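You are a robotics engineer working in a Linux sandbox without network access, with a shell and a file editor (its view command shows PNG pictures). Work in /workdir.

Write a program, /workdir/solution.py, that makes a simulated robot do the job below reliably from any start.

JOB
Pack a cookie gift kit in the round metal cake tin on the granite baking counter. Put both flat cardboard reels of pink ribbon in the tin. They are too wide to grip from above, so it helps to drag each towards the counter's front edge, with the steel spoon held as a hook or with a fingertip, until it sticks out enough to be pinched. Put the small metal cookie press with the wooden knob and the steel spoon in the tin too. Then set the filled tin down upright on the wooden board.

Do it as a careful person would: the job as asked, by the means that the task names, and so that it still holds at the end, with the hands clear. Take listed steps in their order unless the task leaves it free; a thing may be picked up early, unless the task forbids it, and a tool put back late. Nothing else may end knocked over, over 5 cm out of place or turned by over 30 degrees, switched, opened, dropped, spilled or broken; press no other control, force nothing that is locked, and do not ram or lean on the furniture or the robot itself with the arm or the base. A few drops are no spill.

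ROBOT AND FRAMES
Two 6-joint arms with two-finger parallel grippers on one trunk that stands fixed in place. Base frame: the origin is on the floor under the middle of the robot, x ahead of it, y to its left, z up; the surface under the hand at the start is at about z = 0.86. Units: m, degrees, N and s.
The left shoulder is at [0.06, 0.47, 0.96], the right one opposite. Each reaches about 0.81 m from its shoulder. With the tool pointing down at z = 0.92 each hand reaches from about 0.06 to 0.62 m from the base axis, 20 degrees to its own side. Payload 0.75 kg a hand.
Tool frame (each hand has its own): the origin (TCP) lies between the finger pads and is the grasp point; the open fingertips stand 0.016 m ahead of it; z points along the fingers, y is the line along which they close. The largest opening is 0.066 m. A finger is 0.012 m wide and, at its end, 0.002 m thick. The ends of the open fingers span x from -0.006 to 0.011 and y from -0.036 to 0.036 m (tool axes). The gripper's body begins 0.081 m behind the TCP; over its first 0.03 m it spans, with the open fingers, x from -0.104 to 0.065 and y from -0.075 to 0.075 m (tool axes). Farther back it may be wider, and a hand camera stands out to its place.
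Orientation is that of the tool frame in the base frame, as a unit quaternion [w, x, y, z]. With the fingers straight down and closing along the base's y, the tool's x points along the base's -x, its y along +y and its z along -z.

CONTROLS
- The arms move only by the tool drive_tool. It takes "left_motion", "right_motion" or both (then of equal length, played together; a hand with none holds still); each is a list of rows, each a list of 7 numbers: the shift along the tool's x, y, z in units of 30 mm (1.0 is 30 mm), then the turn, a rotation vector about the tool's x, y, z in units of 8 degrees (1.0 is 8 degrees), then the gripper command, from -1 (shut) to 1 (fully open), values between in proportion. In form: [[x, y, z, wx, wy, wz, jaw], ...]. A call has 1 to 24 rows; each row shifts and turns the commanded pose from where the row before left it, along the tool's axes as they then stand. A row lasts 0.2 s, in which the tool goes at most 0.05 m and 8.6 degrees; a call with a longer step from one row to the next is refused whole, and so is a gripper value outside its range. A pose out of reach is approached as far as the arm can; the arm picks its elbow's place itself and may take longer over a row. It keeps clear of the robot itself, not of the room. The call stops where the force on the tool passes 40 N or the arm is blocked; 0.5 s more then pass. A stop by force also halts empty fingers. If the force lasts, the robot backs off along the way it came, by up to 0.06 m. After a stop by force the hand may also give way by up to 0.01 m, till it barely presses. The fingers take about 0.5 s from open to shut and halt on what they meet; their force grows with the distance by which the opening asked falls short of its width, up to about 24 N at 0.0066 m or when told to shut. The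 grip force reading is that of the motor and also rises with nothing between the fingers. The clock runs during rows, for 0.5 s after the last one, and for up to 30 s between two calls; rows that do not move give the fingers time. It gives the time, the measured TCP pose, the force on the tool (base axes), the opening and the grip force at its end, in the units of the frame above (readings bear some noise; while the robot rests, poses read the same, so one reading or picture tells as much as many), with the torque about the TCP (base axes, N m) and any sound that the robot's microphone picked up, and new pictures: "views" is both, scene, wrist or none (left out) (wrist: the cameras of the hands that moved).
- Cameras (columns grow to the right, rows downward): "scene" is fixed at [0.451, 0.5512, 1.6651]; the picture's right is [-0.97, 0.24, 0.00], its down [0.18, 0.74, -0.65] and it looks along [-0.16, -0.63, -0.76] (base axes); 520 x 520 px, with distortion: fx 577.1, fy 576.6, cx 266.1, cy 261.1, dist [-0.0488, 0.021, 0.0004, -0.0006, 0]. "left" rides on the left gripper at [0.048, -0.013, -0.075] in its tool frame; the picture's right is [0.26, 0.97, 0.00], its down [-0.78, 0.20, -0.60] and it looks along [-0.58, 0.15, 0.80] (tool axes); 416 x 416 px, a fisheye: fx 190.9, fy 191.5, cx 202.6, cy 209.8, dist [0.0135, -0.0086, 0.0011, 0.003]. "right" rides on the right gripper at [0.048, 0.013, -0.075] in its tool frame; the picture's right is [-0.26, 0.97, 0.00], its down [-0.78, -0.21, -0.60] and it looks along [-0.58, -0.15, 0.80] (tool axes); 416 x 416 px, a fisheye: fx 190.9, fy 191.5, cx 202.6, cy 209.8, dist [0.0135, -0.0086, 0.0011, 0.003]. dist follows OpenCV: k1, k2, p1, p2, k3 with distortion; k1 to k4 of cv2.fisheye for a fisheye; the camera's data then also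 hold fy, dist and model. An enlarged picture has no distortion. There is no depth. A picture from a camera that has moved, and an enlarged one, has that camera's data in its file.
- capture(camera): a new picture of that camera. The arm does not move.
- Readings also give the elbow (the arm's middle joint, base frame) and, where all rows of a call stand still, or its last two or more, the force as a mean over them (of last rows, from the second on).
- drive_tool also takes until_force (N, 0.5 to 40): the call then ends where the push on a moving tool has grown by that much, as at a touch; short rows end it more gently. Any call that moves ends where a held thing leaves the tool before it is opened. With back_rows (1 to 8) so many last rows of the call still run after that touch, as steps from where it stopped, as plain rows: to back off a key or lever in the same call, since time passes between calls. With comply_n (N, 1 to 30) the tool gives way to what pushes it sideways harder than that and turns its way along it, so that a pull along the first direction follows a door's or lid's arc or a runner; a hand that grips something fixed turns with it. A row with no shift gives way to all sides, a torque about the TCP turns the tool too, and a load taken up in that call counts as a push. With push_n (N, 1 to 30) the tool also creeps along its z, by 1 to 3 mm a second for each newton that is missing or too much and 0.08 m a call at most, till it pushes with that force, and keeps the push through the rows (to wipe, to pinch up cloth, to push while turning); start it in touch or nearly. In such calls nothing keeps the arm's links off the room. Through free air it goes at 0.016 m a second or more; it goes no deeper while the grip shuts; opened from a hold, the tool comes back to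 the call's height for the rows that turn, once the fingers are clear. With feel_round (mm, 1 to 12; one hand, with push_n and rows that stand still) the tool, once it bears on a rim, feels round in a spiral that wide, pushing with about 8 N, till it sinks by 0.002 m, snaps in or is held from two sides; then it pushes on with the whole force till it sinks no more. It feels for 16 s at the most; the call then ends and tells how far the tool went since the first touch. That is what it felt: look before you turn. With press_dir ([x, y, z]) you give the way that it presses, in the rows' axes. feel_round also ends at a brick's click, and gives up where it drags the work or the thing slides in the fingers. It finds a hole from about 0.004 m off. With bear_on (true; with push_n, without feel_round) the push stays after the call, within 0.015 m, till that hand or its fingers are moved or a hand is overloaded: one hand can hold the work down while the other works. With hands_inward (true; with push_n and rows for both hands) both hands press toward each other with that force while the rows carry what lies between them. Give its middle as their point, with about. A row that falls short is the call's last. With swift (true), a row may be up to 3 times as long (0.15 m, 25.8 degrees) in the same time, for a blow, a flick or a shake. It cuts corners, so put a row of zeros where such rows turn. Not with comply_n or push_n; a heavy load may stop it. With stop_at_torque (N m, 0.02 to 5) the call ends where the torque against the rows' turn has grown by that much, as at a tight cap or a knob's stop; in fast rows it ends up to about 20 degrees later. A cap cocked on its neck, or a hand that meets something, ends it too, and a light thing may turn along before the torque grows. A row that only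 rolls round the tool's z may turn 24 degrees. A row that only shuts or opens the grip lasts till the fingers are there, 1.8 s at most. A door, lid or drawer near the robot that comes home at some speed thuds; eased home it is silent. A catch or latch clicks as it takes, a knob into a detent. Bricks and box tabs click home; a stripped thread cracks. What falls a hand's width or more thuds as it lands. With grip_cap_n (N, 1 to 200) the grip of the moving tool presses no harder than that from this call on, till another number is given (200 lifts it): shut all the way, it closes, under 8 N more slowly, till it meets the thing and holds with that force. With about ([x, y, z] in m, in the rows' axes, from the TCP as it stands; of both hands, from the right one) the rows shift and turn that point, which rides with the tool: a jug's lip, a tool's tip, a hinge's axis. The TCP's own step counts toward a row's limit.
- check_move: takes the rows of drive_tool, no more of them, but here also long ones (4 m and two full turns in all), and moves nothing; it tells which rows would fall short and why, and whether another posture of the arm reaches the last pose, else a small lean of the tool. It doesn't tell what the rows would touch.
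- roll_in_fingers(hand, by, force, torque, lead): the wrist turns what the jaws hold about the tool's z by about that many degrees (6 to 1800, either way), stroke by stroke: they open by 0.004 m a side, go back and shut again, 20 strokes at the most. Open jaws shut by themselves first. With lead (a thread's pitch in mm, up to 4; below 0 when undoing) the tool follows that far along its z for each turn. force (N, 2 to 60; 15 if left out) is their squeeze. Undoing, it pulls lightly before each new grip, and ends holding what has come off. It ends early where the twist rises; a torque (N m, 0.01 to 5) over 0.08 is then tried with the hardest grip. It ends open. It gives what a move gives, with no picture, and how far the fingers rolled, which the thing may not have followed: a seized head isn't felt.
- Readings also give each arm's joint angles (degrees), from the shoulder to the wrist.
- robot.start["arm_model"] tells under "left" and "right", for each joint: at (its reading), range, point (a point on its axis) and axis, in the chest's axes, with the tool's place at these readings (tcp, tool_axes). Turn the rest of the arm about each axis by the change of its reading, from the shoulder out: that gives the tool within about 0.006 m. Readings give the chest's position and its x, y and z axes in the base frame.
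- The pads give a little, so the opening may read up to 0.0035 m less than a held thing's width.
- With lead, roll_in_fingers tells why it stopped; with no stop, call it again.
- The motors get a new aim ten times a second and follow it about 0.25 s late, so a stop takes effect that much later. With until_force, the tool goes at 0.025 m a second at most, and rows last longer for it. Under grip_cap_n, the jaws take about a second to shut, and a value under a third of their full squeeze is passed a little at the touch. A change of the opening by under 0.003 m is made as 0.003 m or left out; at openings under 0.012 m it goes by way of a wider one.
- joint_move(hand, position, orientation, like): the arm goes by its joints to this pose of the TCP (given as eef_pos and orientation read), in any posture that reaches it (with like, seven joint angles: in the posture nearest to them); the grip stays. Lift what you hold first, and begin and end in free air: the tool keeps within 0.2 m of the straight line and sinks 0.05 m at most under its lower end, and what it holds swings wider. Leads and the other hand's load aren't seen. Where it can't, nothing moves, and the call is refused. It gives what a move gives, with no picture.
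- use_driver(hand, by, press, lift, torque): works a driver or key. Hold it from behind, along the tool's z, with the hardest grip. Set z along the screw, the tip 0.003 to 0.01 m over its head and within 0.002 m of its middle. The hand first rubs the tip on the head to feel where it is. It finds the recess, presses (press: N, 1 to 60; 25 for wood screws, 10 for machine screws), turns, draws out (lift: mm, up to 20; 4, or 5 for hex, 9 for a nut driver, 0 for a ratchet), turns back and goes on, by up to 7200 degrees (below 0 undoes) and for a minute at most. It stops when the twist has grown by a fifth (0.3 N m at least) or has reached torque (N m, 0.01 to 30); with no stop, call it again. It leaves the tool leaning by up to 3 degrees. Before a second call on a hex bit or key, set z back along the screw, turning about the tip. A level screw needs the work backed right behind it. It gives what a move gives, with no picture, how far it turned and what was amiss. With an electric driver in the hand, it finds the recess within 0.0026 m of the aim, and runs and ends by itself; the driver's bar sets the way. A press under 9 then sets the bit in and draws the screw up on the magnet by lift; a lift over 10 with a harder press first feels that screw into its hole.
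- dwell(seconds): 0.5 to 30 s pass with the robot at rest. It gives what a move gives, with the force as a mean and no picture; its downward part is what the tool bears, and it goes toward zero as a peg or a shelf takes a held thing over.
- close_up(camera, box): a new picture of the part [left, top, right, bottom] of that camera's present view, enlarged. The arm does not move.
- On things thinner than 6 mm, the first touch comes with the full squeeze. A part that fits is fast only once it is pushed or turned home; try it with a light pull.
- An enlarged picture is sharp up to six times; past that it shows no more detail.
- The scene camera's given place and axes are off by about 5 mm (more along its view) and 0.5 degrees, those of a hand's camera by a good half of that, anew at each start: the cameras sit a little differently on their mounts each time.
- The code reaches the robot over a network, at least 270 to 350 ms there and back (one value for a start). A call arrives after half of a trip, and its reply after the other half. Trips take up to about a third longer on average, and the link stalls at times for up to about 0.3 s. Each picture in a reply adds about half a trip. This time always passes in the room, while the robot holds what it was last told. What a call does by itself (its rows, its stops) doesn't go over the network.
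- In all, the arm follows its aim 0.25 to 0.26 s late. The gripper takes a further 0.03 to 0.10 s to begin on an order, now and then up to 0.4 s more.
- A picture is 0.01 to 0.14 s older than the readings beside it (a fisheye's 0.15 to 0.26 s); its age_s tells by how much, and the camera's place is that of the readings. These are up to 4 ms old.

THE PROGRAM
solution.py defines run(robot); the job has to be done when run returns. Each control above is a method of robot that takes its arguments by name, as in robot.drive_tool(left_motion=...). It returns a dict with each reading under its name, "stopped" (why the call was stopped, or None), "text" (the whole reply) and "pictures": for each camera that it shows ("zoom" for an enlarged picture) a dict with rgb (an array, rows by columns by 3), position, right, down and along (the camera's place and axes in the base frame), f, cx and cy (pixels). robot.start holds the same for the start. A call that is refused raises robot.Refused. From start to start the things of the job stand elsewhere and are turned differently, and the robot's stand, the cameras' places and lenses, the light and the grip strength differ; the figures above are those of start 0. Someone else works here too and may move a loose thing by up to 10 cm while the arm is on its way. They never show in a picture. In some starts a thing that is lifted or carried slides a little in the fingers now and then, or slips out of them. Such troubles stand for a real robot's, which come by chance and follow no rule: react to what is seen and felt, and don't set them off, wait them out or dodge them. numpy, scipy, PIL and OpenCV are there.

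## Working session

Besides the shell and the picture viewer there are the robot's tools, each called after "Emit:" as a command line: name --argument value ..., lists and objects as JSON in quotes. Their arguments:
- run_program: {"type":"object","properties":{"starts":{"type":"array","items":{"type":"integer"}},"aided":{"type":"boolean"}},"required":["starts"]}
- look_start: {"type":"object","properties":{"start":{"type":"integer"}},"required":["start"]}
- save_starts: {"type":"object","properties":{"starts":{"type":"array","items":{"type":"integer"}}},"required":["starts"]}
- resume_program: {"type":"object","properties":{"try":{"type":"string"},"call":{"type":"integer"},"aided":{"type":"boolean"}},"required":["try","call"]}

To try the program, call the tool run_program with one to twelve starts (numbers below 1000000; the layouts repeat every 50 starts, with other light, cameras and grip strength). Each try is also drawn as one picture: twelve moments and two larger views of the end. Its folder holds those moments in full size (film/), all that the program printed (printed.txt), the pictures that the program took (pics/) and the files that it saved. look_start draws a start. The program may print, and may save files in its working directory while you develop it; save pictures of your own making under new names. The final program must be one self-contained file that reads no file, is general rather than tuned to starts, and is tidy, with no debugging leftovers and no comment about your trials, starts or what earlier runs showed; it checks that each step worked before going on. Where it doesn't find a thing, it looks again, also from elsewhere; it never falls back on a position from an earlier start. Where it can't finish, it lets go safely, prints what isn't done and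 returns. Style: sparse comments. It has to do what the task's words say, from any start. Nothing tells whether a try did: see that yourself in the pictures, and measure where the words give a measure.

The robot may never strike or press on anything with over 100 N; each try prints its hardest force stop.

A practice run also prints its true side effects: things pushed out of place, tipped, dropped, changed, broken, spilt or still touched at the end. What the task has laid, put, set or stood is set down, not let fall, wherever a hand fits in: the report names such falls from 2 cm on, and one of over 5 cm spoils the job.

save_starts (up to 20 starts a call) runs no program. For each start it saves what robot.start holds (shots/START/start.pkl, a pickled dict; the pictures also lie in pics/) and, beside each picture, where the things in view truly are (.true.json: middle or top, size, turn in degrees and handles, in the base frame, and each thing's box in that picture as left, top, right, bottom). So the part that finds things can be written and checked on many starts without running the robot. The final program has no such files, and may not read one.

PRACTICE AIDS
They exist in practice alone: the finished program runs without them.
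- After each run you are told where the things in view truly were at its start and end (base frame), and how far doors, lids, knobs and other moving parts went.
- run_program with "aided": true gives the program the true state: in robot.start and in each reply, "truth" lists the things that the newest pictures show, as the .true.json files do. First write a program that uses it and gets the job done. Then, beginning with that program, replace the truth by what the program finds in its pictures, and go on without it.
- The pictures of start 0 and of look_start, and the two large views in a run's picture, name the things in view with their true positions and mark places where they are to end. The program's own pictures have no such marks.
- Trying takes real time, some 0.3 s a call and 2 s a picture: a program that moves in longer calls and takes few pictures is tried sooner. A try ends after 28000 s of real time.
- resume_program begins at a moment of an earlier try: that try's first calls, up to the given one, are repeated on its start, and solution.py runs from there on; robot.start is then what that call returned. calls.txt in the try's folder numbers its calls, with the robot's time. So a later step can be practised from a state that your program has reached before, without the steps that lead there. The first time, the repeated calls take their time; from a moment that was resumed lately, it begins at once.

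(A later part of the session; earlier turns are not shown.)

```bash
cd /workdir && cat dev/devtools.py dev/offline.py dev/ed.py build.sh dev/n.sh dev/m.sh; cat dev/state.py; du -sh runs; df -h /workdir | tail -1
```

```text
import pickle, copy
LOG = []
CLOCK = [0.0]
NOTES = open("notes.txt", "w")
def note(*a): print(*a, file=NOTES, flush=True)
def mm(v): return (np.asarray(v) * 1000).round(1)
def deg(R): return np.degrees(rotvec(R)).round(1)
def keep(tag, hand, view, **kw):
    d = dict(tag=tag, view=dict(view.__dict__), **kw)
    if hand is not None:
        d.update(hand=hand.name, q=hand.q, read=(hand.read_p, hand.read_R), pose=hand.pose(), width=hand.width, cam=(hand.cam_p, hand.cam_R))
    LOG.append(d)
def dump(): pickle.dump(LOG, open('log.pkl', 'wb'))
def T(o, name): return [np.array(t['centre']) for t in o['truth'] if t['name'] == name]
def scene_zoom(robot, X, half, tag='scene'):
    sc = View(robot.start['pictures']['scene'])
    u, v = sc.pixels(X); h = max(half / np.linalg.norm(X - sc.p) * sc.f[0], 30)
    u, v = np.clip([u, v], h, 520 - h)
    o = robot.close_up(camera='scene', box=[int(u - h), int(v - h), int(u + h), int(v + h)])
    z = View(o['pictures']['zoom']); keep(tag, None, z, truth=o.get('truth')); return z, o
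import sys;sys.path.append("/workdir")
import glob,pickle,json,time,sys
from PIL import Image,ImageDraw
for _f in sorted(glob.glob('/workdir/src/*.py')): exec(compile(open(_f).read(),_f,'exec'))
def note(*a): pass
def keep(*a,**k): pass
def mm(v): return (np.asarray(v) * 1000).round(1)
def deg(R): return np.degrees(rotvec(R)).round(1)
def mkview(d):
    v=View.__new__(View);v.__dict__.update(d['view'] if 'view' in d else d);return v
def loadlog(p): return pickle.load(open(glob.glob(f'/workdir/runs/{p}/log.pkl')[0],'rb'))
def start(s): return pickle.load(open(f'/workdir/shots/{s}/start.pkl','rb'))
def sheet(ims,cols,path='/workdir/pics/a.png'):
    ims=[i if isinstance(i,Image.Image) else Image.fromarray(np.clip(i,0,255).astype(np.uint8)) for i in ims]
    w=max(i.size[0] for i in ims)+3;h=max(i.size[1] for i in ims)+3
    o=Image.new('RGB',(w*cols,h*((len(ims)+cols-1)//cols)))
    for k,i in enumerate(ims):o.paste(i,(w*(k%cols),h*(k//cols)))
    o.save(path)
np.set_printoptions(suppress=True,linewidth=170)
def sub(p,a,b,n=1):
    p='/workdir/src/'+p; s=open(p).read(); assert a in s,(p,a); open(p,'w').write(s.replace(a,b) if n==0 else s.replace(a,b,n))
def cut(p,a,b,new):
    p='/workdir/src/'+p; s=open(p).read(); i=s.index(a); j=s.index(b,i) if b else len(s); open(p,'w').write(s[:i]+new+s[j:])
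H,V,F,RM,A,HD,S,J='00_head.py 10_view.py 15_find.py 17_room.py 20_arm.py 25_hand.py 30_job.py 40_steps.py'.split()
#!/bin/sh
cd /workdir; cat src/00_head.py dev/devtools.py $(ls src/*.py | tail -n +2) $1 > solution.py; python3 -m py_compile solution.py
#!/bin/sh
# usage: n.sh RUN [from] [to] : notes without routine moves
grep -n "" /workdir/runs/$1/notes.txt | sed -n "${2:-1},${3:-9999}p" | grep -v " move \| jaws " | sed 's/np.float64//g; s/np.int64//g; s/array//g; s/ hidden.*//; s/  */ /g' | cut -c1-${W:-210}
#!/bin/sh
# usage: m.sh RUN PATTERN : notes from the pattern on, without the surveys' looks
sed -n "/$2/,\$p" /workdir/runs/$1/notes.txt | sed 's/np.float64//g; s/np.int64//g; s/array//g; s/ hidden.*//; s/  */ /g' | awk '/TROUBLE/{print; skip=1; next} /=====|^survey/{skip=0} !skip' | cut -c1-${W:-190}
exec(open('/workdir/dev/offline.py').read())
class FakeRobot:
    def __init__(s,n): s.start=start(n)
def clutter_from(height):
    c=Clutter.__new__(Clutter); c.grid=Grid(0.1,0.8,-0.6,0.5,0.01); c.height=height
    c.distance=(distance_transform_edt(np.arange(46)>=height[...,None])-0.5)*0.01
    return c
def truth_of(n):
    out={}
    for f in glob.glob(f'/workdir/shots/{n}/pics/*.true.json'):
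        for t in json.load(open(f))['things']:
            out.setdefault(t['name'],[])
            if 'centre' in t and not any(apart(t['centre'],u['centre'])<0.01 for u in out[t['name']]): out[t['name']].append(t)
    return out
import re
def job_at(run,k):
    """A Job as it stood at log entry k, with things placed by the truth."""
    n=int(run.split('start')[1]); L=loadlog(run); J=Job(FakeRobot(n if n<40 else 0))
    J.clutter=clutter_from([d for d in L if d['tag']=='clutter'][0]['height'])
    line=[l for l in open(f'/workdir/runs/{run}/notes.txt') if l.startswith('survey')][0]
    J.edge=np.poly1d([float(x) for x in re.search(r'\[(.*?)\]',line).group(1).split()])
    return J,L
def put(hand,d):
    hand.q=d['q']; hand.read_p,hand.read_R=d['read']; hand.width=d['width']
    hand.rest_p=d['pose'][0]-hand.read_p; hand.rest_R=d['pose'][1]@hand.read_R.T
591M	runs
/dev/vda        252G  2.1G   80G   3% /
```

```bash
cd /workdir && cat src/10_view.py src/17_room.py; ls runs; W=200 sh dev/m.sh 014_start14 "press down" | head -90
```

```text
# ---------------------------------------------------------------- pictures

class View:
    """A picture with its camera's pose."""

    def __init__(self, pic):
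        self.rgb = np.ascontiguousarray(pic["rgb"])
        self.p = np.array(pic["position"], float)
        self.R = Rotation.from_matrix(np.stack([pic["right"], pic["down"], pic["along"]], 1)).as_matrix()
        self.f = np.array([pic["f"], pic.get("fy", pic["f"])], float)
        self.c = np.array([pic["cx"], pic["cy"]], float)
        self.fisheye = pic.get("model") == "fisheye"
        self.k = np.array(pic.get("dist", np.zeros(5)), float)
        self.size = self.rgb.shape[0]
        self.balance = np.ones(3, np.float32)
        self.located = 0
        self.usable = np.zeros(self.rgb.shape[:2], np.uint8)
        if self.fisheye:
            cv2.circle(self.usable, tuple(int(v) for v in self.c), int(0.52 * self.size), 1, -1)
        else:
            self.usable[:] = 1
        self.usable[:2] = self.usable[-2:] = self.usable[:, :2] = self.usable[:, -2:] = 0

    def _stretch(self, r2):
        k = self.k
        if self.fisheye:
            return 1 + r2 * (k[0] + r2 * (k[1] + r2 * (k[2] + r2 * k[3])))
        return 1 + r2 * (k[0] + r2 * (k[1] + r2 * k[4]))

    def pixels_local(self, c):
        r = np.hypot(c[..., 0], c[..., 1]) + 1e-12
        a = np.arctan2(r, c[..., 2])
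        a = np.minimum(a, 1.5) if self.fisheye else np.tan(np.minimum(a, 1.35))
        return c[..., :2] * (a * self._stretch(a * a) / r)[..., None] * self.f + self.c

    def pixels(self, points):
        return self.pixels_local((np.asarray(points, float) - self.p) @ self.R)

    def rays_local(self, uv):
        d = (np.asarray(uv, float) - self.c) / self.f
        r = np.hypot(d[..., 0], d[..., 1]) + 1e-12
        a = r
        for _ in range(6):
            a = r / self._stretch(a * a)
        if not self.fisheye:
            a = np.arctan(a)
        return np.concatenate([d * (np.sin(a) / r)[..., None], np.cos(a)[..., None]], -1)

    def on_level(self, uv, z):
        rays = self.rays_local(uv) @ self.R.T
        return self.p + rays * ((z - self.p[2]) / np.minimum(rays[..., 2:], -1e-3))

    def colours(self, points):
        """The colours at a 2D array of points in space, their pixels, and which of them are in view."""
        uv = self.pixels(points).astype(np.float32)
        rgb = cv2.remap(self.rgb, uv[..., 0], uv[..., 1], cv2.INTER_CUBIC) * self.balance
        return rgb, uv, cv2.remap(self.usable, uv[..., 0], uv[..., 1], cv2.INTER_NEAREST) > 0

    def plan_view(self, grid, z):
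        """The picture as seen from straight above at height z: colours, pixels, and pixels per millimetre."""
        rgb, uv, seen = self.colours(grid.points(z))
        du, dv = np.gradient(uv, axis=0), np.gradient(uv, axis=1)
        area = np.abs(du[..., 0] * dv[..., 1] - du[..., 1] * dv[..., 0])
        finest = np.sqrt((du ** 2).sum(-1) + (dv ** 2).sum(-1) + 1e-12)
        return rgb, uv, area / finest * (1.41e-3 / grid.step) * seen

    def adapt(self):
        """Scale the colours so that the granite is a middle grey."""
        rgb, _, detail = self.plan_view(Grid(0.20, 0.70, -0.55, 0.35, 0.002), TOP)
        grain = grain_of(rgb, 0.7) * cv2.erode((detail > 0.2).astype(np.uint8), np.ones((9, 9)))
        if (grain > 0).sum() > 500:
            stone = rgb[grain > np.percentile(grain[grain > 0], 60)]
            tint = np.median((stone + 8) / (stone + 8).mean(1, keepdims=True), 0)
            self.balance = (self.balance * 120 / (tint * np.median(stone.mean(1)) + 1)).astype(np.float32)


class Grid:
    """A level lattice: rows run along x, columns along y."""

    def __init__(self, x0, x1, y0, y1, step=0.001):
        self.origin, self.step = np.array([x0, y0], float), step
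        self.shape = (int(round((x1 - x0) / step)), int(round((y1 - y0) / step)))

    @classmethod
    def around(cls, xy, half, step=0.001):
        return cls(xy[0] - half, xy[0] + half, xy[1] - half, xy[1] + half, step)

    def points(self, z):
        i, j = np.ogrid[:self.shape[0], :self.shape[1]]
        return np.stack(np.broadcast_arrays(self.origin[0] + i * self.step, self.origin[1] + j * self.step, z), -1)

    def place(self, ij):
        return self.origin + np.asarray(ij, float) * self.step

    def index(self, xy):
        return (np.asarray(xy, float)[..., :2] - self.origin) / self.step

    def read(self, image, xy):
        ij = self.index(xy)
        return map_coordinates(image, ij.reshape(-1, 2).T, order=1, mode="nearest").reshape(ij.shape[:-1])


def log_grey(rgb):
    return np.log(np.maximum(rgb.mean(-1), 0).astype(np.float32) + 12)


def grain_of(rgb, sigma):
    g = log_grey(rgb)
    return blur(np.minimum(np.abs(blur(g, sigma) - blur(g, 2.5 * sigma)), 0.12), 2 * sigma)


def roughness(view):
    """Contrast in all directions at once: 1 on granite, 0 on smooth things and along their edges."""
    gx, gy = np.gradient(blur(np.sqrt((view.rgb * view.balance).mean(-1) + 10), 0.6))
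    a, b, c = (blur(m, 1.7) for m in (gx * gx, gx * gy, gy * gy))
    least = np.sqrt(np.maximum((a + c) / 2 - np.hypot((a - c) / 2, b), 0))
    return np.clip(2 * least / np.percentile(least[view.usable > 0], 70) - 0.6, 0, 1).astype(np.float32)


def speckle(rgb):
    """The granite's pattern in a 1 mm plan view, levelled to unit contrast."""
    g = log_grey(rgb)
    d = np.clip(blur(g, 1.1) - blur(g, 4.5), -0.4, 0.4)
    return d / np.sqrt(blur(d * d, 7) + 0.025 ** 2)


class Counter:
    """A map of the granite's pattern. The arms' readings are some degrees off; this map tells where a camera is."""
    PATCH = 14

    def __init__(self):
        self.grid = Grid(0.14, 0.76, -0.56, 0.46)
        self.total = np.zeros(self.grid.shape, np.float32)
        self.weight = np.zeros(self.grid.shape, np.float32)
        self.pattern = self.total.copy()

    def add(self, view, trust=1.0):
        rgb, _, detail = view.plan_view(self.grid, TOP)
        pattern = speckle(rgb)
        weight = cv2.erode(np.clip(detail - 0.25, 0, 0.6).astype(np.float32), np.ones((7, 7))) * trust
        weight *= blur((np.abs(pattern) > 0.5).astype(np.float32), 4) ** 2
        self.total += pattern * weight
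        self.weight += weight
        self.pattern = self.total / (self.weight + 1e-3)

    def _matches(self, view, search):
        h, whole = self.PATCH, self.grid
        span = int(np.clip(2600 * (view.p[2] - TOP), 130, 330))
        centre = whole.index(view.p).astype(int)
        lo, hi = np.maximum(centre - span, 0), np.minimum(centre + span, whole.shape)
        if (hi - lo < 4 * h).any():
            return np.zeros((0, 3)), np.zeros((0, 2))
        a, b = whole.place(lo), whole.place(hi)
        rgb, uv, detail = view.plan_view(Grid(a[0], b[0], a[1], b[1]), TOP)
        pattern = speckle(rgb)
        good = cv2.erode((detail > 0.22).astype(np.uint8), np.ones((2 * h + 1, 2 * h + 1)), borderValue=0)
        good = (good > 0) & (cv2.blur((np.abs(pattern) > 0.5).astype(np.float32), (2 * h, 2 * h)) > 0.45)
        pitch = int(np.clip(np.sqrt(good.sum() / 220), 6, 30))
        padded = cv2.copyMakeBorder(self.pattern, *[search] * 4, cv2.BORDER_CONSTANT)
        places, pixels = [], []
        for i, j in np.argwhere(good[::pitch, ::pitch]) * pitch:
            mi, mj = i + lo[0], j + lo[1]
            fit = cv2.matchTemplate(padded[mi - h:mi + h + 2 * search + 1, mj - h:mj + h + 2 * search + 1],
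                                    pattern[i - h:i + h + 1, j - h:j + h + 1], cv2.TM_CCOEFF_NORMED)
            u, v = np.unravel_index(fit.argmax(), fit.shape)
            if fit[u, v] < 0.5 or not (0 < u < 2 * search and 0 < v < 2 * search):
                continue
            du = (fit[u + 1, v] - fit[u - 1, v]) / (4 * fit[u, v] - 2 * fit[u + 1, v] - 2 * fit[u - 1, v] + 1e-9)
            dv = (fit[u, v + 1] - fit[u, v - 1]) / (4 * fit[u, v] - 2 * fit[u, v + 1] - 2 * fit[u, v - 1] + 1e-9)
            places.append(at(whole.place([mi + u + du - search, mj + v + dv - search]), TOP))
            pixels.append(uv[i, j])
        return np.array(places).reshape(-1, 3), np.array(pixels).reshape(-1, 2)

    def locate(self, view, search):
        """Correct the view's pose by the map. Returns the number of patches that agree, 0 on failure."""
        p0, R0 = view.p, view.R
        v = np.zeros(6)
        for reach, scales in ((search, (8, 3, 1)), (8, (2, 0.8)), (3, (0.5,))):
            places, pixels = self._matches(view, reach)
            if len(places) < 8:
                break
            rays = view.rays_local(pixels) @ R0.T

            def misfit(v):
                d = rays @ cv2.Rodrigues(v[3:])[0].T
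                p = p0 + v[:3]
                hit = p + d * ((TOP - p[2]) / np.minimum(d[:, 2:], -1e-3))
                return np.r_[1000 * (hit - places)[:, :2].ravel(), v[:3] / 0.03, v[3:] / 0.1]

            for scale in scales:
                v = least_squares(misfit, v, loss="cauchy", f_scale=scale, x_scale=[1e-3] * 3 + [5e-3] * 3).x
            agree = np.hypot(*misfit(v)[:-6].reshape(-1, 2).T) < 1.2 * reach / 3
            slopes = np.array([(misfit(v + e) - misfit(v))[:-6][np.repeat(agree, 2)] for e in 1e-6 * np.eye(6)]) * 1e6
            known = slopes @ slopes.T
            # Where little granite shows, stay near the expected pose.
            v = np.linalg.solve(known + np.diag(np.repeat([0.0004 * search, 0.0012 * search], 3) ** -2), known @ v)
            view.p, view.R = p0 + v[:3], cv2.Rodrigues(v[3:])[0] @ R0
        else:
            if agree.sum() >= max(20, 0.4 * len(agree)) and np.linalg.eigvalsh(np.cov(places[agree, :2].T))[0] > 0.012 ** 2:
                return int(agree.sum())
        view.p, view.R = p0, R0
        return 0


# ---------------------------------------------------------------- obstacles

def prism(xy, top, radius=0.0, half=(0.0, 0.0), yaw=0.0, hollow=False):
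    """An upright body that stands on the floor: a rounded box, or with `hollow` the tin's wall."""
    return [xy[0], xy[1], np.radians(yaw), half[0], half[1], radius, top, hollow]


class Obstacles:
    def __init__(self, prisms, clutter=None):
        self.x, self.y, yaw, self.long, self.wide, self.radius, self.top, hollow = np.array(prisms, float).T
        self.cos, self.sin, self.hollow = np.cos(yaw), np.sin(yaw), hollow > 0
        self.clutter = clutter

    def gaps(self, points):
        dx, dy, rise = points[:, :1] - self.x, points[:, 1:2] - self.y, points[:, 2:] - self.top
        u = np.abs(dx * self.cos + dy * self.sin) - self.long
        v = np.abs(dy * self.cos - dx * self.sin) - self.wide
        flat = np.hypot(np.maximum(u, 0), np.maximum(v, 0)) + np.minimum(np.maximum(u, v), 0) - self.radius
        flat = np.where(self.hollow, np.maximum(flat, -0.003 + 0.085 * np.clip(rise, -TIN_H, 0) - flat), flat)
        gaps = (np.hypot(np.maximum(flat, 0), np.maximum(rise, 0)) + np.minimum(np.maximum(flat, rise), 0)).min(1)
        return np.minimum(gaps, self.clutter.gaps(points)) if self.clutter else gaps


class Clutter:
    """All else on the counter. Space counts as free above any line of sight that ends on bare granite."""

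    def __init__(self, views, edge, known):
        self.grid = Grid(0.1, 0.8, -0.6, 0.5, 0.01)
        levels = np.arange(46) * self.grid.step
        free = np.zeros(self.grid.shape + levels.shape, bool)
        for view in views:
            rgb = view.rgb * view.balance
            grain = grain_of(rgb, 0.7) * cv2.erode(view.usable, np.ones((5, 5)))
            bare = (grain > 0.5 * np.percentile(grain[grain > 0], 80)) & (np.abs(hues(blur(rgb, 2))[0]) < 0.12)
            bare = cv2.dilate(cv2.erode(bare.astype(np.uint8), np.ones((15, 15))), np.ones((11, 11)))
            for k, level in enumerate(levels[:15]):
                uv = view.pixels(self.grid.points(TOP + level)).astype(np.float32)
                free[..., k] |= cv2.remap(bare, uv[..., 0], uv[..., 1], cv2.INTER_NEAREST) > 0
        free[..., 0] |= free[..., 1]
        height = (~np.logical_or.accumulate(free, axis=2)).sum(2).astype(np.uint8)
        floor = self.grid.points(TOP)
        cleared = known.gaps(floor.reshape(-1, 3)).reshape(self.grid.shape) < 0.015
        cleared |= floor[..., 0] < edge(floor[..., 1]) + 0.06
        for operation, size in ((cv2.MORPH_OPEN, 5), (cv2.MORPH_CLOSE, 7)):
            height = cv2.morphologyEx(height * ~cleared, operation, np.ones((size, size)))
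        self.height = height * ~cleared  #DEV
        self.distance = (distance_transform_edt(np.arange(len(levels)) >= (height * ~cleared)[..., None]) - 0.5) * self.grid.step

    def gaps(self, points):
        return map_coordinates(self.distance, ((points - at(self.grid.origin, TOP)) / self.grid.step).T,
                               order=1, mode="nearest")
003_start18
004_start18
004_start8
005_start1
005_start2
006_start1
006_start13
006_start16
006_start19
006_start26
006_start7
007_start0
008_start0
009_start0
010_start0
010_start1
010_start2
010_start3
011_start0
011_start1
011_start2
011_start3
012_start2
012_start4
012_start5
012_start6
013_start10
013_start11
013_start12
013_start7
013_start8
013_start9
014_start12
014_start13
014_start14
014_start15
014_start7
014_start8
press down left 0 8.6 None None
press down right 10 8.6 ((([ 0.43776846, -0.13981552]), (0.008579999999999983)), 162.10624351139302) 8.2
press right 10
right move [0.3746 0.0018 0.9535] err [ 0.9 -1.1 -2.2] [-0.3 0.1 -0.4] F [-13.6 -21.5 -5.3] w 0.066 0.0
right look 23 158 pos [0.3753 0.0012 0.9517] surprise [-0.2 0.2 0.2] [ 0.1 0.1 -0.1]
 seen tin [ 0.4802 -0.1329] 0 0.03 gone 1.1
 seen reel [ 0.4948 -0.0882] 0 0.13 gone 1.3
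 seen reel [ 0.5098 -0.164 ] 0 0.11 gone 1.4
 seen press [0.38 0.0078] 0 0.43 gone 1.5
 seen spoon [0.2941 0.0686] 176 1.47 gone 4.6
right jaws 0.044 w 0.0439 0.1 pos [0.3753 0.0015 0.9517] F [-2.8 -5.4 0.7]
right move [0.3773 0.0056 0.924 ] err [-0.7 0.5 2. ] [ 0. -0. 0.1] F [2.6 4.8 6.8] w 0.0439 0.1
right move [0.3773 0.0056 0.924 ] err [ 0.5 -0.1 -0.2] [0.2 0. 0.3] F [1.5 3.6 6.8] w 0.0439 0.1
right move [0.3813 0.0089 0.8944] err [ 1.2 -1.5 0.1] [-0.3 -0.1 -0.4] F [2.9 5.6 6.4] w 0.0439 0.1
right jaws 0 w 0.0172 27.0 pos [0.3829 0.0073 0.8939] F [-3.7 -3.7 6.5]
right move [0.3813 0.0089 0.9244] err [ 1.1 -0.8 -7.4] [-0.7 0.3 -0.2] F [-1.7 -2.5 -9. ] w 0.0172 26.7
right look 24 175 pos [0.3825 0.0082 0.918 ] surprise [ 0. -0.1 0.1] [-0. -0.1 0.1]
press down right 10 8.6 ((([ 0.43776846, -0.13981552]), (0.008579999999999983)), 162.10624351139302) 8.2
right move [ 0.4361 -0.1393 0.9754] err [-0. -0.9 -0.9] [-0. 0. -0.4] F [-19.5 -16.6 -6.7] w 0.0172 27.3
right look 25 134 pos [ 0.4384 -0.1397 0.9736] surprise [ 1.4 -0.6 -0.9] [-0. 0.2 -0. ]
 seen tin [ 0.481 -0.132] 0 0.18 gone 0.1
 seen reel [ 0.5105 -0.1645] 0 0.58 gone 0.5
 seen reel [ 0.4952 -0.0878] 0 0.29 gone 1.5
right move [ 0.436 -0.1392 0.9654] err [ 0.8 0.6 -0.1] [-0.2 0.2 0. ] F [20.1 15. 4.5] w 0.0172 27.2
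right move [ 0.436 -0.1392 0.9254] err [-1.2 0.7 0.9] [ 0.3 -0. 0.3] F [3.1 3.5 6.4] w 0.0172 26.8
right move [ 0.436 -0.1392 0.8964] err [ 1.6 -1.1 0.6] [-0.1 0.2 0. ] F [0.7 0.6 6.5] w 0.0172 26.7
right jaws 0.04 w 0.0402 0.0 pos [ 0.4378 -0.1404 0.897 ] F [-1.5 -0.7 -1.7]
right move [ 0.436 -0.1392 0.9724] err [ 2.6 -1.9 -6.4] [-0.6 0.2 -0.3] F [-1.1 -1.2 -8.5] w 0.0402 0.0
right jaws 0.066 w 0.066 0.1 pos [ 0.4383 -0.1407 0.9677] F [-0.9 -1.8 -8.8]
right move [ 0.4165 -0.1115 1.0109] err [ 2.5 -2.3 -5.1] [-0.2 0.5 -0.2] F [ 1.4 -0.2 -7.7] w 0.066 0.1
right look 26 125 pos [ 0.4184 -0.1136 1.0095] surprise [-0.4 -0.8 -0. ] [ 0.1 -0.1 -0.1]
 seen tin [ 0.4797 -0.1321] 0 0.33 gone 1.4
 seen reel [ 0.5091 -0.1642] 0 0.32 gone 1.5
 seen reel [ 0.494 -0.0893] 0 0.27 gone 1.8
 seen press [ 0.4378 -0.1404] 0 0.42 gone 0.7
===== the spoon in the tin
spoon down right (0, -12, 0) 11.4 9.4 [ 0.75 -0.63 -0.23]
spoon right (0, -12, 0)
right move [0.2713 0.07 0.9533] err [0.4 0.1 6.3] [ 0.5 -0.8 -0.2] F [ -8.9 -27.9 -6.9] w 0.066 0.1
right look 27 168 pos [0.2706 0.072 0.9606] surprise [-1.2 1. 0.9] [-0.1 -0.3 0.1]
 seen spoon [0.2964 0.0692] 179 1.8 gone 2.4
right jaws 0.026 w 0.026 0.1 pos [0.2711 0.0715 0.9581] F [ 4.3 11.9 6.2]
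right move [0.2866 0.0693 0.8917] err [-1.9 -2.4 -8.2] [-0.9 0.3 0. ] F [ -6.3 -19. -1.9] w 0.026 0.2
right move [0.2866 0.0693 0.8917] err [0.6 0.8 0.7] [0.1 0. 0. ] F [-2.1 -2.6 -8.8] w 0.026 0.1
right move [0.2902 0.0693 0.878 ] err [0.2 0.1 3.3] [ 0.3 -0.2 -0.2] F [2.8 9.3 5.2] w 0.026 0.0
right move [0.2902 0.0693 0.8798] err [0.5 0.2 2.4] [ 0.3 -0.2 -0.2] F [ -8.1 -20. -2.1] w 0.026 0.1
right jaws 0 w 0.0 21.5 pos [0.2912 0.0697 0.8831] F [0.6 2.5 2.3]
TROUBLE the spoon is not in the fingers
survey [0.002 0.219] [('tin', ([ 0.4809, -0.1318]), 0.23, 0), ('board', ([0.4455, 0.158 ]), 1.54, 0), ('press', ([ 0.4378, -0.1402]), (0.2), 0), ('spoon', ([0.2966, 0.0713]), 1.72, 178), ('reel', ([ 0
===== the spoon in the tin
spoon down right (0, -12, 0) 11.5 9.8 [ 0.75 -0.63 -0.23]
spoon right (0, -12, 0)
right move [0.2737 0.0719 0.9533] err [-2.6 0. -1. ] [-0.2 -0. -0. ] F [ -8.3 -30.1 -6.2] w 0.0655 0.1
right look 34 174 pos [0.2714 0.0717 0.9527] surprise [ 0.4 -0.6 0.7] [ 0. -0.1 -0. ]
 seen spoon [0.2975 0.0711] 179 1.85 gone 1.0
right jaws 0.026 w 0.0255 0.1 pos [0.2717 0.0714 0.9497] F [ 5. 12.4 5.8]
right move [0.2877 0.0713 0.8917] err [-1.7 -1.7 -9.9] [-0.9 0.3 -0.1] F [ 6. 17. 4.] w 0.0255 0.0
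right move [0.2877 0.0713 0.8917] err [ 1.5 -0.2 -0.2] [-0.1 0.2 -0. ] F [-1.8 -0.6 -8.4] w 0.0255 0.0
right move [0.2913 0.0712 0.878 ] err [ 0.6 -0.1 6.1] [ 0.6 -0.4 -0.3] F [ 4. 11.8 5.1] w 0.0255 0.0
right move [0.2913 0.0712 0.8827] err [0.1 0. 3.5] [ 0.6 -0.2 -0.2] F [ -8.9 -24. -4.8] w 0.0255 0.0
right jaws 0 w 0.0 21.4 pos [0.2918 0.0716 0.8874] F [-1.2 -0.8 0.2]
TROUBLE the spoon is not in the fingers
survey [0.002 0.219] [('tin', ([ 0.4806, -0.132 ]), 0.21, 0), ('board', ([0.4455, 0.158 ]), 1.54, 0), ('press', ([ 0.4376, -0.1401]), (0.2), 0), ('spoon', ([0.2965, 0.0712]), 1.72, 178), ('reel', ([ 0
===== the spoon in the tin
spoon down right (0, -12, 0) 11.6 9.7 [ 0.75 -0.63 -0.23]
spoon right (0, -12, 0)
right move [0.2736 0.0719 0.9533] err [-1.1 -0.3 -1.6] [-0.3 -0.1 -0.4] F [ -9.6 -30.4 -7. ] w 0.066 0.0
right look 41 174 pos [0.2724 0.0715 0.9525] surprise [-0.2 -0.4 0.4] [ 0.1 -0. -0. ]
 seen spoon [0.2965 0.0701] 179 1.83 gone 1.1
right jaws 0.026 w 0.026 0.1 pos [0.2725 0.0715 0.9494] F [ 5.2 13.7 6.1]
right move [0.2867 0.0703 0.8917] err [-0.8 -2. -7.9] [-0.7 0. 0. ] F [0.1 4.4 3.2] w 0.026 0.0
right move [0.2867 0.0703 0.8917] err [ 0.2 0.4 -0.3] [-0.1 0. -0. ] F [ 0. 0.5 -8.6] w 0.026 0.0
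right move [0.2902 0.0702 0.878 ] err [ 0.1 -0.9 -0.6] [ 0.1 -0.1 0.1] F [ 5.1 15.6 3.9] w 0.026 0.1
right move [0.2902 0.0702 0.875 ] err [ 0.5 -0.6 3.2] [ 0.2 -0.1 -0.1] F [ -4.6 -12.5 -0.5] w 0.026 0.1
right move [0.2902 0.0702 0.8767] err [ 0.8 -0.4 1.9] [ 0.2 -0.1 0.2] F [ -5.8 -16.8 -2.7] w 0.026 0.1
right jaws 0 w 0.0068 26.4 pos [0.2909 0.0698 0.8793] F [ -9.3 -24.9 -0.6]
right move [0.2902 0.0702 0.9 ] err [-0.3 -1. -2. ] [0.1 0. 0.1] F [ -7. -20.2 -5.1] w 0.0068 26.8
right look 42 151 pos [0.2901 0.0695 0.8986] surprise [0.2 0.2 0.2] [-0. 0. -0.1]
spoon down right (0, -12, 0) 11.6 9.7 [ 0.75 -0.63 -0.23]
right move [ 0.458 -0.113 0.9951] err [0.7 1.7 6.9] [ 0.6 -0.6 -0.5] F [-28. -17.5 -9.6] w 0.0068 26.5
right RESYNC [-0.05438495 -1.89549817 2.94391978 -0.24044581 -1.2378245 -0.41517759]
right look 43 119 pos [ 0.4605 -0.112 1.0009] surprise [ 1.7 -0.8 -1.2] [0.1 0.3 0. ]
 seen tin [ 0.481 -0.1325] 0 0.09 gone 0.6
 seen reel [ 0.4967 -0.0868] 0 0.13 gone 0.6
right move [ 0.458 -0.113 0.9851] err [ 1.3 -1.5 -6.5] [-0.4 0.9 -0. ] F [32.9 20.4 6.1] w 0.0068 27.3
right move [ 0.458 -0.113 0.9851] err [ 0.8 -0.7 -0.1] [ 0.2 0. -0.2] F [30.9 18.9 6.1] w 0.0068 27.3
right move [ 0.458 -0.113 0.9321] err [-0.3 -0.1 3.7] [ 0.1 -0.4 0.2] F [9.1 5.2 6.1] w 0.0068 26.6
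right move [ 0.458 -0.113 0.9321] err [-0.7 -0.2 1.6] [-0.1 -0.3 0.1] F [-7.1 -4. 1.5] w 0.0068 27.3
right move [ 0.458 -0.113 0.9211] err [0.9 0.4 3.9] [ 0.2 -0.3 -0.1] F [3.9 3.8 8.2] w 0.0068 27.1
right jaws 0.022 w 0.0216 0.0 pos [ 0.459 -0.1125 0.9251] F [-9.2 -6.5 -3.6]
```

```bash
cd /workdir && for r in 011_start0 011_start1 011_start2 011_start3 012_start2 012_start4 012_start5 012_start6 013_start10 013_start11 013_start12 013_start7 013_start8 013_start9 014_start12 014_start13 014_start15 014_start7 014_start8; do echo "== $r"; awk '/jaws 0.026/{f=1;next} f{print} /jaws 0 /{f=0}' runs/$r/notes.txt | sed 's/np.float64//g; s/np.int64//g; s/array//g; s/  */ /g' | sed -E 's/move \[ ?([-0-9.]+) +([-0-9.]+) +([-0-9.]+) ?\] err \[ ?[-0-9.]+ +[-0-9.]+ +([-0-9.]+) ?\] \[[^]]*\]/z \3 err \4/; s/ w 0.02[0-9]* [0-9.]*$//' | tail -n 12 | tr '\n' '|' | sed 's/right //g; s/left //g' | cut -c1-520; echo; done
```

```text
== 011_start0
z 0.8876 err -7.4 F [ 3.5 10.3 3.5]|z 0.8876 err -4.2 F [-0.4 1.8 -7.5]|z 0.8876 err 2.5 F [ 1.3 -0.2 -9. ]|z 0.8717 err 5.7 F [-10.3 -25.5 1.1]|jaws 0 w 0.0073 3.9 pos [0.3298 0.0639 0.8774] F [-3.6 -9.6 4.7]|z 0.891 err -0.1 F [2.3 4.9 6.2]|z 0.874 err 3.7 F [12.6 17.1 15.7]|jaws 0 w 0.008 4.4 pos [ 0.4041 -0.0333 0.8775] F [ -8.3 -10.3 8.9]|

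== 011_start1
z 0.8897 err 1.5 F [ 0.3 -4.2 6.3]|z 0.8897 err -1.3 F [-6.7 13.4 -0.7]|z 0.873 err 4.1 F [ 0.2 -5.6 14.4]|jaws 0 w 0.0059 32.8 pos [0.273 0.1236 0.8771] F [ 0.3 -6.8 15.2]|

== 011_start2
z 0.9501 err -4.6 F [-16.5 -26.9 -5.5] w 0.0439 0.1|look 38 126 pos [0.3321 0.093 0.9446] surprise [ 0.4 -1.1 -0.9] [ 0.2 -0.4 -0. ] hidden [-0. 3. -2.4] [-1.6 -0.9 0.2]| seen spoon [0.3109 0.1473] 112 1.73 gone 5.0|z 0.8899 err -0.8 F [-13.6 -24.2 -0.3]|RESYNC [-0.11788489 0.0080818 -2.66213554 0.16698822 0.99671631 0.46077153]|z 0.874 err 6.8 F [-10.2 -22.3 4.5]|jaws 0 w 0.0079 5.7 pos [0.3216 0.1277 0.8808] F [1.7 1.4 7.9]|z 0.8899 err -0.4 F [ -8.9 -17.5 1.4]|z 0.8899 err -1. F [-13.3 -23.5 -1. ]|RESYNC [ 0.399

== 011_start3
z 0.891 err 0.3 F [0.3 3.4 5.6]|z 0.874 err 2.2 F [ 3.6 9.7 13.2]|jaws 0 w 0.0066 32.6 pos [0.2849 0.0266 0.8762] F [-1.8 -3.1 10.6]|

== 012_start2
z 0.8897 err 1.3 F [ 2.9 -1.6 6.8]|z 0.873 err 4.8 F [-4.5 7.4 16.8]|jaws 0 w 0.0066 28.4 pos [0.3094 0.1481 0.8777] F [-2.5 6. 15.5]|z 0.8897 err 0.4 F [ 2.7 -3.1 5.9]|z 0.873 err 4.7 F [ 2.1 1.4 20.9]|jaws 0 w 0.0067 27.6 pos [0.3119 0.1419 0.8776] F [ 2. -2. 15.2]|

== 012_start4
z 0.8897 err 1.4 F [2.2 3. 4.3]|z 0.8897 err -9.1 F [12.4 30.5 0.7]|z 0.8897 err 0.2 F [-1.3 -2.1 -8.5]|z 0.873 err 1.7 F [-11.5 -29.1 -1.5]|jaws 0 w 0.0075 32.5 pos [0.2657 0.1169 0.875 ] F [10.8 25.8 10.3]|

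== 012_start5
z 0.8897 err 2.4 F [ 2.6 -2.7 7.3]|z 0.8897 err -1.2 F [ 12.5 -11. -2.4]|z 0.8897 err -0.4 F [-10.7 11.8 -1.5]|z 0.873 err 2.9 F [ 1.3 1. 13.6]|jaws 0 w 0.0066 33.4 pos [0.3437 0.1413 0.8761] F [ 0.9 -1.1 14. ]|

== 012_start6
z 0.891 err -0.4 F [-0.2 -1.7 5.1]|z 0.891 err -1.5 F [ 10.3 -12.7 -2.7]|z 0.874 err 5.3 F [ 3.8 -1.7 18.3]|jaws 0 w 0.0058 32.7 pos [0.3011 0.1621 0.8792] F [-3.7 0.8 16.1]|

== 013_start10
z 0.8909 err -0.4 F [0.7 4.2 5.5]|z 0.8743 err 4.6 F [ 0.4 2.8 11.8]|jaws 0 w 0.0068 32.9 pos [0.2668 0.1159 0.8788] F [ 5.8 17. 14.4]|

== 013_start11
z 0.8897 err 0.4 F [ 1.2 -4.1 6.4]|z 0.8897 err -2.1 F [-6.5 17.1 0.6]|z 0.8897 err -2.8 F [ 8.3 -20.2 -2.8]|z 0.873 err 5.5 F [ 0.5 -6.1 11. ]|jaws 0 w 0.0059 32.4 pos [0.27 0.0271 0.8788] F [-2.4 4. 9. ]|z 0.8897 err 1.3 F [ 1.5 -3.3 5.2]|z 0.873 err 5.5 F [-1.6 -3.7 19.8]|jaws 0 w 0.0059 31.7 pos [0.2695 0.0254 0.8785] F [-1.1 -1. 14.2]|z 0.8876 err 1.3 F [ 0.2 -4.4 4.9]|z 0.8717 err 6.5 F [-2. -7.9 18.1]|jaws 0 w 0.0056 32.2 pos [0.2684 0.026 0.8779] F [-3.8 3. 14.2]|

== 013_start12
z 0.8897 err 1.6 F [ 0.9 -4.6 6. ]|z 0.873 err 4.4 F [ 1.8 -6.5 14.3]|jaws 0 w 0.0061 19.6 pos [0.2664 0.028 0.877 ] F [-0.3 -3. 14.1]|z 0.8897 err 0.5 F [ 1. -4.6 7.5]|z 0.8897 err -1.6 F [ 8. -18.6 -0.1]|z 0.8897 err -3.1 F [ 10. -21.9 -0.8]|z 0.873 err 4.3 F [ 1.4 -4. 6.6]|jaws 0 w 0.0061 19.8 pos [0.2682 0.0241 0.877 ] F [ 1.1 -3. 10.7]|z 0.8876 err 5.2 F [ 1. -4.2 6. ]|z 0.8876 err -1.1 F [-6.1 13.1 2.5]|z 0.8717 err 4.9 F [-4. 3.5 11.4]|jaws 0 w 0.0058 19.5 pos [0.2624 0.0206 0.8766] F [-3.2 -0.9 13.6]|

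== 013_start7

== 013_start8
z 0.891 err -7.2 F [0.8 3. 1.1]|z 0.891 err 0. F [-1. -3. -8.5]|z 0.874 err 3. F [ 4.3 10.2 6.3]|jaws 0 w 0.0058 32.9 pos [0.2398 0.0766 0.877 ] F [-0.5 -3. 2.8]|

== 013_start9
STOPPED stopped in row 1 (hand): the force on the tool passed its limit at 40 N (the readings are from after the stop); the commanded pose is now the measured one [ 1.4 -0.7 -0.8] 0.0187 [('stopped', 'stopped in row 1 (hand): the force on the tool passed its limit at 40 N (the readings are from after the stop); the commanded pose is now the measured one'), ('time', 307.7), ("joints allow a turn about the tool's z of", [300.0, -40.0]), ('stops so far', '1, the hardest at 40 N'), ('stopped in row 1 (hand)', 'the forc

== 014_start12
z 0.893 err 0.3 F [2.3 5.2 5.4]|z 0.879 err 1.4 F [1.6 5. 5.1]|z 0.876 err 1.3 F [ -7.4 -16.7 0.3]|z 0.873 err 4.3 F [ -7.1 -16.6 3.9]|z 0.8758 err 1.5 F [ -9.6 -22.2 -0.8]|jaws 0 w 0.0071 20.7 pos [0.2888 0.0297 0.8773] F [-3. -8.9 4.2]|

== 014_start13
z 0.8929 err 1.1 F [ 2.2 -0.3 5.7]|z 0.8929 err -1. F [ 2. -1.1 5.3]|z 0.8793 err -0.1 F [ 2.1 -0.8 7.3]|z 0.8763 err 2.7 F [ 2.4 1.1 19.6]|z 0.8775 err 1.6 F [ 2.5 0.6 13.9]|jaws 0 w 0.0053 33.6 pos [0.2541 0.1705 0.8794] F [2.1 2.4 9.8]|

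== 014_start15
z 0.893 err 0.6 F [3.6 5.1 6.7]|z 0.893 err -2.5 F [4.8 8.3 6.2]|z 0.893 err 2. F [-3.3 -7.7 -7.2]|z 0.879 err 2.7 F [2.9 6.3 5.6]|z 0.8802 err -0.5 F [-1.6 -1.8 1.7]|jaws 0 w 0.0065 32.6 pos [0.3277 0.0175 0.8796] F [5. 8.9 7.3]|

== 014_start7
z 0.8917 err -1.3 F [-2.5 -5.5 2.5]|z 0.8917 err -5.5 F [17. 34.5 1.8]|z 0.8917 err 0.1 F [-0.5 -2. -8. ]|z 0.878 err 5.5 F [-13.3 -31.2 -4.5]|z 0.882 err 3.1 F [-12.2 -29.5 -4.7]|jaws 0 w 0.0 25.7 pos [0.3004 0.1115 0.8854] F [-0.6 -3.1 2.2]|z 0.8917 err 1.7 F [3.2 7.2 6.6]|z 0.878 err 1. F [ -6. -12.7 1.6]|z 0.875 err 3.3 F [12.5 24.2 14.8]|z 0.8768 err 1.7 F [-10.9 -23. -0.1]|jaws 0 w 0.0065 32.7 pos [0.3015 0.1104 0.8784] F [ 0.4 -1.8 6.3]|

== 014_start8
z 0.893 err -1.7 F [1.2 3.2 3.8]|z 0.879 err -2.3 F [11.4 33. 1.8]|z 0.876 err 0.9 F [ 6.2 17. -0.8]|z 0.873 err 3.5 F [ 6.2 16.1 12. ]|z 0.875 err 1.6 F [ -9.2 -24.3 -1.5]|jaws 0 w 0.0058 33.2 pos [0.2401 0.0764 0.8766] F [1.3 3.1 5.9]|
```

```bash
cd /workdir && grep -n -B4 -A6 STOPPED runs/014_start14/notes.txt | sed 's/np.float64//g; s/np.int64//g; s/array//g; s/ hidden.*//; s/  */ /g; s/the force on the tool passed its limit at 40 N (the readings are from after the stop)/FORCE/; s/\[(.stopped.*//' | cut -c1-250 | head -60; cat runs/014_start14/printed.txt | head -30
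```

```text
331- seen board [0.448 0.155] 0 1.43 gone 1.1
332- seen reel [0.3527 0.0051] 0 0.09 gone 2.9
333-goals [[0.424, 0.145], [0.432, 0.145], [0.432, 0.155]] [(10.0), (10.0), (0.0), (0.0), (-5.0), (-5.0)]
334-carry left (103.32875989991561, 90, 0) [0.424 0.145] 60
335:left STOPPED stopped in row 3 (left hand): FORCE; the commanded pose is now the measured one [ 14.9 -16.2 9.2] 0.066 
336-left move [ 3.3250e-01 -2.0000e-04 1.0187e+00] err [121.4 114.4 -12.1] [ 9. 3.7 -80.5] F [ 14.9 -16.2 9.2] w 0.066 0.2
337:left STOPPED stopped in row 3 (left hand): FORCE; the commanded pose is now the measured one [-5.4 6. -3.1] 0.066 
338-left move [ 3.3250e-01 -2.0000e-04 1.0187e+00] err [111.6 107.5 -11.5] [ 8.5 3.3 -73.4] F [-5.4 6. -3.1] w 0.066 0.0
339:left STOPPED stopped in row 4 (left hand): FORCE; the commanded pose is now the measured one [-14.4 16. -6.1] 0.066 
340-left move [ 3.3250e-01 -2.0000e-04 1.0187e+00] err [105.4 106. -14.1] [ 8.2 3. -68.8] F [-14.4 16. -6.1] w 0.066 0.1
341-TROUBLE the left arm stopped: stopped in row 4 (left hand): FORCE; the commanded pose is now the measured one
342-right jaws 0.066 w 0.0657 0.1 pos [ 0.098 -0.273 1.1216] F [0. 1.5 1. ]
343-left jaws 0.066 w 0.066 0.1 pos [0.4383 0.1058 1.0045] F [-15.1 15.2 -4.8]
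344-left move [0.3 0.15 1.08] err [ 2.6 2. -1.7] [ 0.5 -0. -0. ] F [ 12.8 -17. 8.7] w 0.066 0.0
345-left look 51 116 pos [0.3011 0.1533 1.0789] surprise [-0.8 0.8 0.2] [-0.4 -0.3 -0.3]
--
362- seen board [0.447 0.156] 0 1.44 gone 1.6
363- seen reel [0.3522 0.0052] 0 0.09 gone 3.0
364-goals [[0.423, 0.146], [0.431, 0.146], [0.431, 0.156]] [(9.0), (9.0), (-1.0), (-1.0), (-5.0), (-5.0)]
365-carry left (103.23999457177045, 90, 0) [0.423 0.146] 60
366:left STOPPED stopped in row 4 (left hand): FORCE; the commanded pose is now the measured one [-22.9 25.1 -12.4] 0.066 
367-left move [ 3.3180e-01 -9.0000e-04 1.0187e+00] err [112.9 110.2 -4.7] [ 8.8 3.2 -77.2] F [-22.9 25.1 -12.4] w 0.066 0.0
368:left STOPPED stopped in row 5 (left hand): FORCE; the commanded pose is now the measured one [ 6.3 -6.7 4.6] 0.066 
369-left move [ 3.3180e-01 -9.0000e-04 1.0187e+00] err [95.9 93.1 -9.4] [ 7.5 2.1 -63.6] F [ 6.3 -6.7 4.6] w 0.066 0.1
370:left STOPPED stopped in row 5 (left hand): FORCE; the commanded pose is now the measured one [-4. 5.5 -2.9] 0.066 
371-left move [ 3.3180e-01 -9.0000e-04 1.0187e+00] err [87. 86.2 -8.3] [ 6.9 1.5 -57.1] F [-4. 5.5 -2.9] w 0.066 0.1
372-TROUBLE the left arm stopped: stopped in row 5 (left hand): FORCE; the commanded pose is now the measured one
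373-right jaws 0.066 w 0.0657 0.1 pos [ 0.0973 -0.2732 1.1202] F [0.2 0.2 0.6]
374-left jaws 0.066 w 0.066 0.0 pos [0.4194 0.0858 1.0104] F [ 1.4 -2.3 1.3]
375-left move [0.3 0.15 1.08] err [1.3 3.2 6. ] [-0.3 -0.8 -0. ] F [ 13. -16.5 8.3] w 0.066 0.0
376-left look 58 126 pos [0.2998 0.1546 1.086 ] surprise [-1. 0.8 0.2] [-0.3 -0.4 -0.4]
--
393- seen board [0.451 0.156] 0 1.42 gone 5.6
394- seen reel [0.3528 0.0047] 0 0.08 gone 3.6
395-goals [[0.435, 0.146], [0.427, 0.146], [0.435, 0.156]] [(9.0), (9.0), (-1.0), (-1.0), (-5.0), (-5.0)]
396-carry left (103.23929528593365, 90, 0) [0.435 0.146] 90
397:left STOPPED stopped in row 4 (left hand): FORCE; the commanded pose is now the measured one [-14.5 14.5 -8.5] 0.066 
398-left move [ 3.3190e-01 -1.0000e-03 1.0187e+00] err [122.5 118.6 -11.4] [ 8.6 3.6 -80.4] F [-14.5 14.5 -8.5] w 0.066 0.1
399:left STOPPED stopped in row 4 (left hand): FORCE; the commanded pose is now the measured one [-16.4 19.1 -10.5] 0.066 
400-left move [ 3.3190e-01 -1.0000e-03 1.0187e+00] err [109.6 107.9 -10.7] [ 7.8 2.9 -71.7] F [-16.4 19.1 -10.5] w 0.066 0.0
401:left STOPPED stopped in row 4 (left hand): FORCE; the commanded pose is now the measured one [-17.6 19.8 -10. ] 0.066 
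402-left move [ 3.3190e-01 -1.0000e-03 1.0187e+00] err [106. 104.9 -9.9] [ 7.5 2.5 -67.9] F [-17.6 19.8 -10. ] w 0.066 0.0
403-TROUBLE the left arm stopped: stopped in row 4 (left hand): FORCE; the commanded pose is now the measured one
404-right jaws 0.066 w 0.0657 0.0 pos [ 0.0984 -0.2748 1.1155] F [0.2 0.4 0.6]
405-left jaws 0.066 w 0.066 0.0 pos [0.4374 0.1048 1.0037] F [ 14. -16.6 7.5]
406-right jaws 0.066 w 0.0657 0.0 pos [ 0.0983 -0.2751 1.1154] F [-0.5 0.5 0.3]
407-left jaws 0.066 w 0.066 0.0 pos [0.4374 0.105 1.0035] F [ 11.9 -14. 7.2]
the spoon is not in the fingers
the spoon is not in the fingers
the left arm stopped: stopped in row 4 (left hand): the force on the tool passed its limit at 40 N (the readings are from after the stop); the commanded pose is now the measured one
the left arm stopped: stopped in row 5 (left hand): the force on the tool passed its limit at 40 N (the readings are from after the stop); the commanded pose is now the measured one
the left arm stopped: stopped in row 4 (left hand): the force on the tool passed its limit at 40 N (the readings are from after the stop); the commanded pose is now the measured one
Not done: the tin on the board
```

```bash
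cd /workdir && head -c 1500 runs/014_start14/calls.txt; echo; tail -n 12 runs/014_start14/calls.txt | cut -c1-400; ls runs/014_start14 runs/014_start14/pics | head -30
```

```text
1 0.5 s close_up
2 1.1 s close_up
3 3.4 s drive_tool
4 5.5 s drive_tool
5 5.8 s close_up
6 6.5 s close_up
7 8.8 s drive_tool
8 10.1 s drive_tool
9 12.5 s drive_tool
10 13.8 s drive_tool
11 16.2 s drive_tool
12 17.6 s drive_tool
13 20.9 s drive_tool
14 23.1 s drive_tool
15 24.4 s drive_tool
16 26.8 s drive_tool
17 28.0 s drive_tool
18 30.7 s drive_tool
19 32.0 s drive_tool
20 39.6 s drive_tool
21 40.8 s drive_tool
22 43.5 s drive_tool
23 45.0 s drive_tool
24 46.5 s drive_tool
25 49.6 s drive_tool
26 51.7 s drive_tool
27 53.2 s drive_tool
28 54.5 s drive_tool
29 60.1 s drive_tool
30 61.3 s drive_tool
31 63.5 s drive_tool
32 64.9 s drive_tool
33 66.0 s drive_tool
34 67.7 s drive_tool
35 69.2 s drive_tool
36 71.2 s drive_tool
37 72.5 s drive_tool
38 76.7 s drive_tool
39 77.9 s drive_tool
40 80.2 s drive_tool
41 82.1 s drive_tool
42 83.2 s drive_tool
43 84.5 s drive_tool
44 88.2 s drive_tool
45 92.5 s drive_tool
46 94.3 s drive_tool
47 98.0 s drive_tool
48 99.3 s drive_tool
49 106.4 s drive_tool
50 108.7 s drive_tool
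51 109.9 s drive_tool
52 112.5 s drive_tool
53 114.0 s drive_tool
54 115.2 s drive_tool
55 116.5 s drive_tool
56 119.8 s drive_tool
57 121.8 s drive_tool
58 123.3 s drive_tool
59 124.6 s drive_tool
60 128.6 s drive_tool
61 129.9 s drive_tool
62 132.6 s drive_tool
63 134.1 s drive_tool
64 135.1 s drive_tool
65 136.6 s drive_tool
66 139.1 s drive_tool
67 141.2 s drive_tool
68 143.1 s drive_tool
69 144.3 s drive_tool
70 151.2 s drive_tool
71 152.4 s drive_tool
72 154.6 s
262 557.3 s drive_tool
263 566.1 s drive_tool
264 571.1 s drive_tool
265 572.4 s drive_tool
266 575.0 s drive_tool
267 576.5 s drive_tool
268 578.2 s drive_tool
269 579.2 s drive_tool
270 580.3 s drive_tool
271 581.4 s drive_tool
272 582.4 s drive_tool
273 587.1 s drive_tool
runs/014_start14:
calls.txt
film.png
notes.txt
printed.txt
solution.pyls: cannot access 'runs/014_start14/pics': No such file or directory
```

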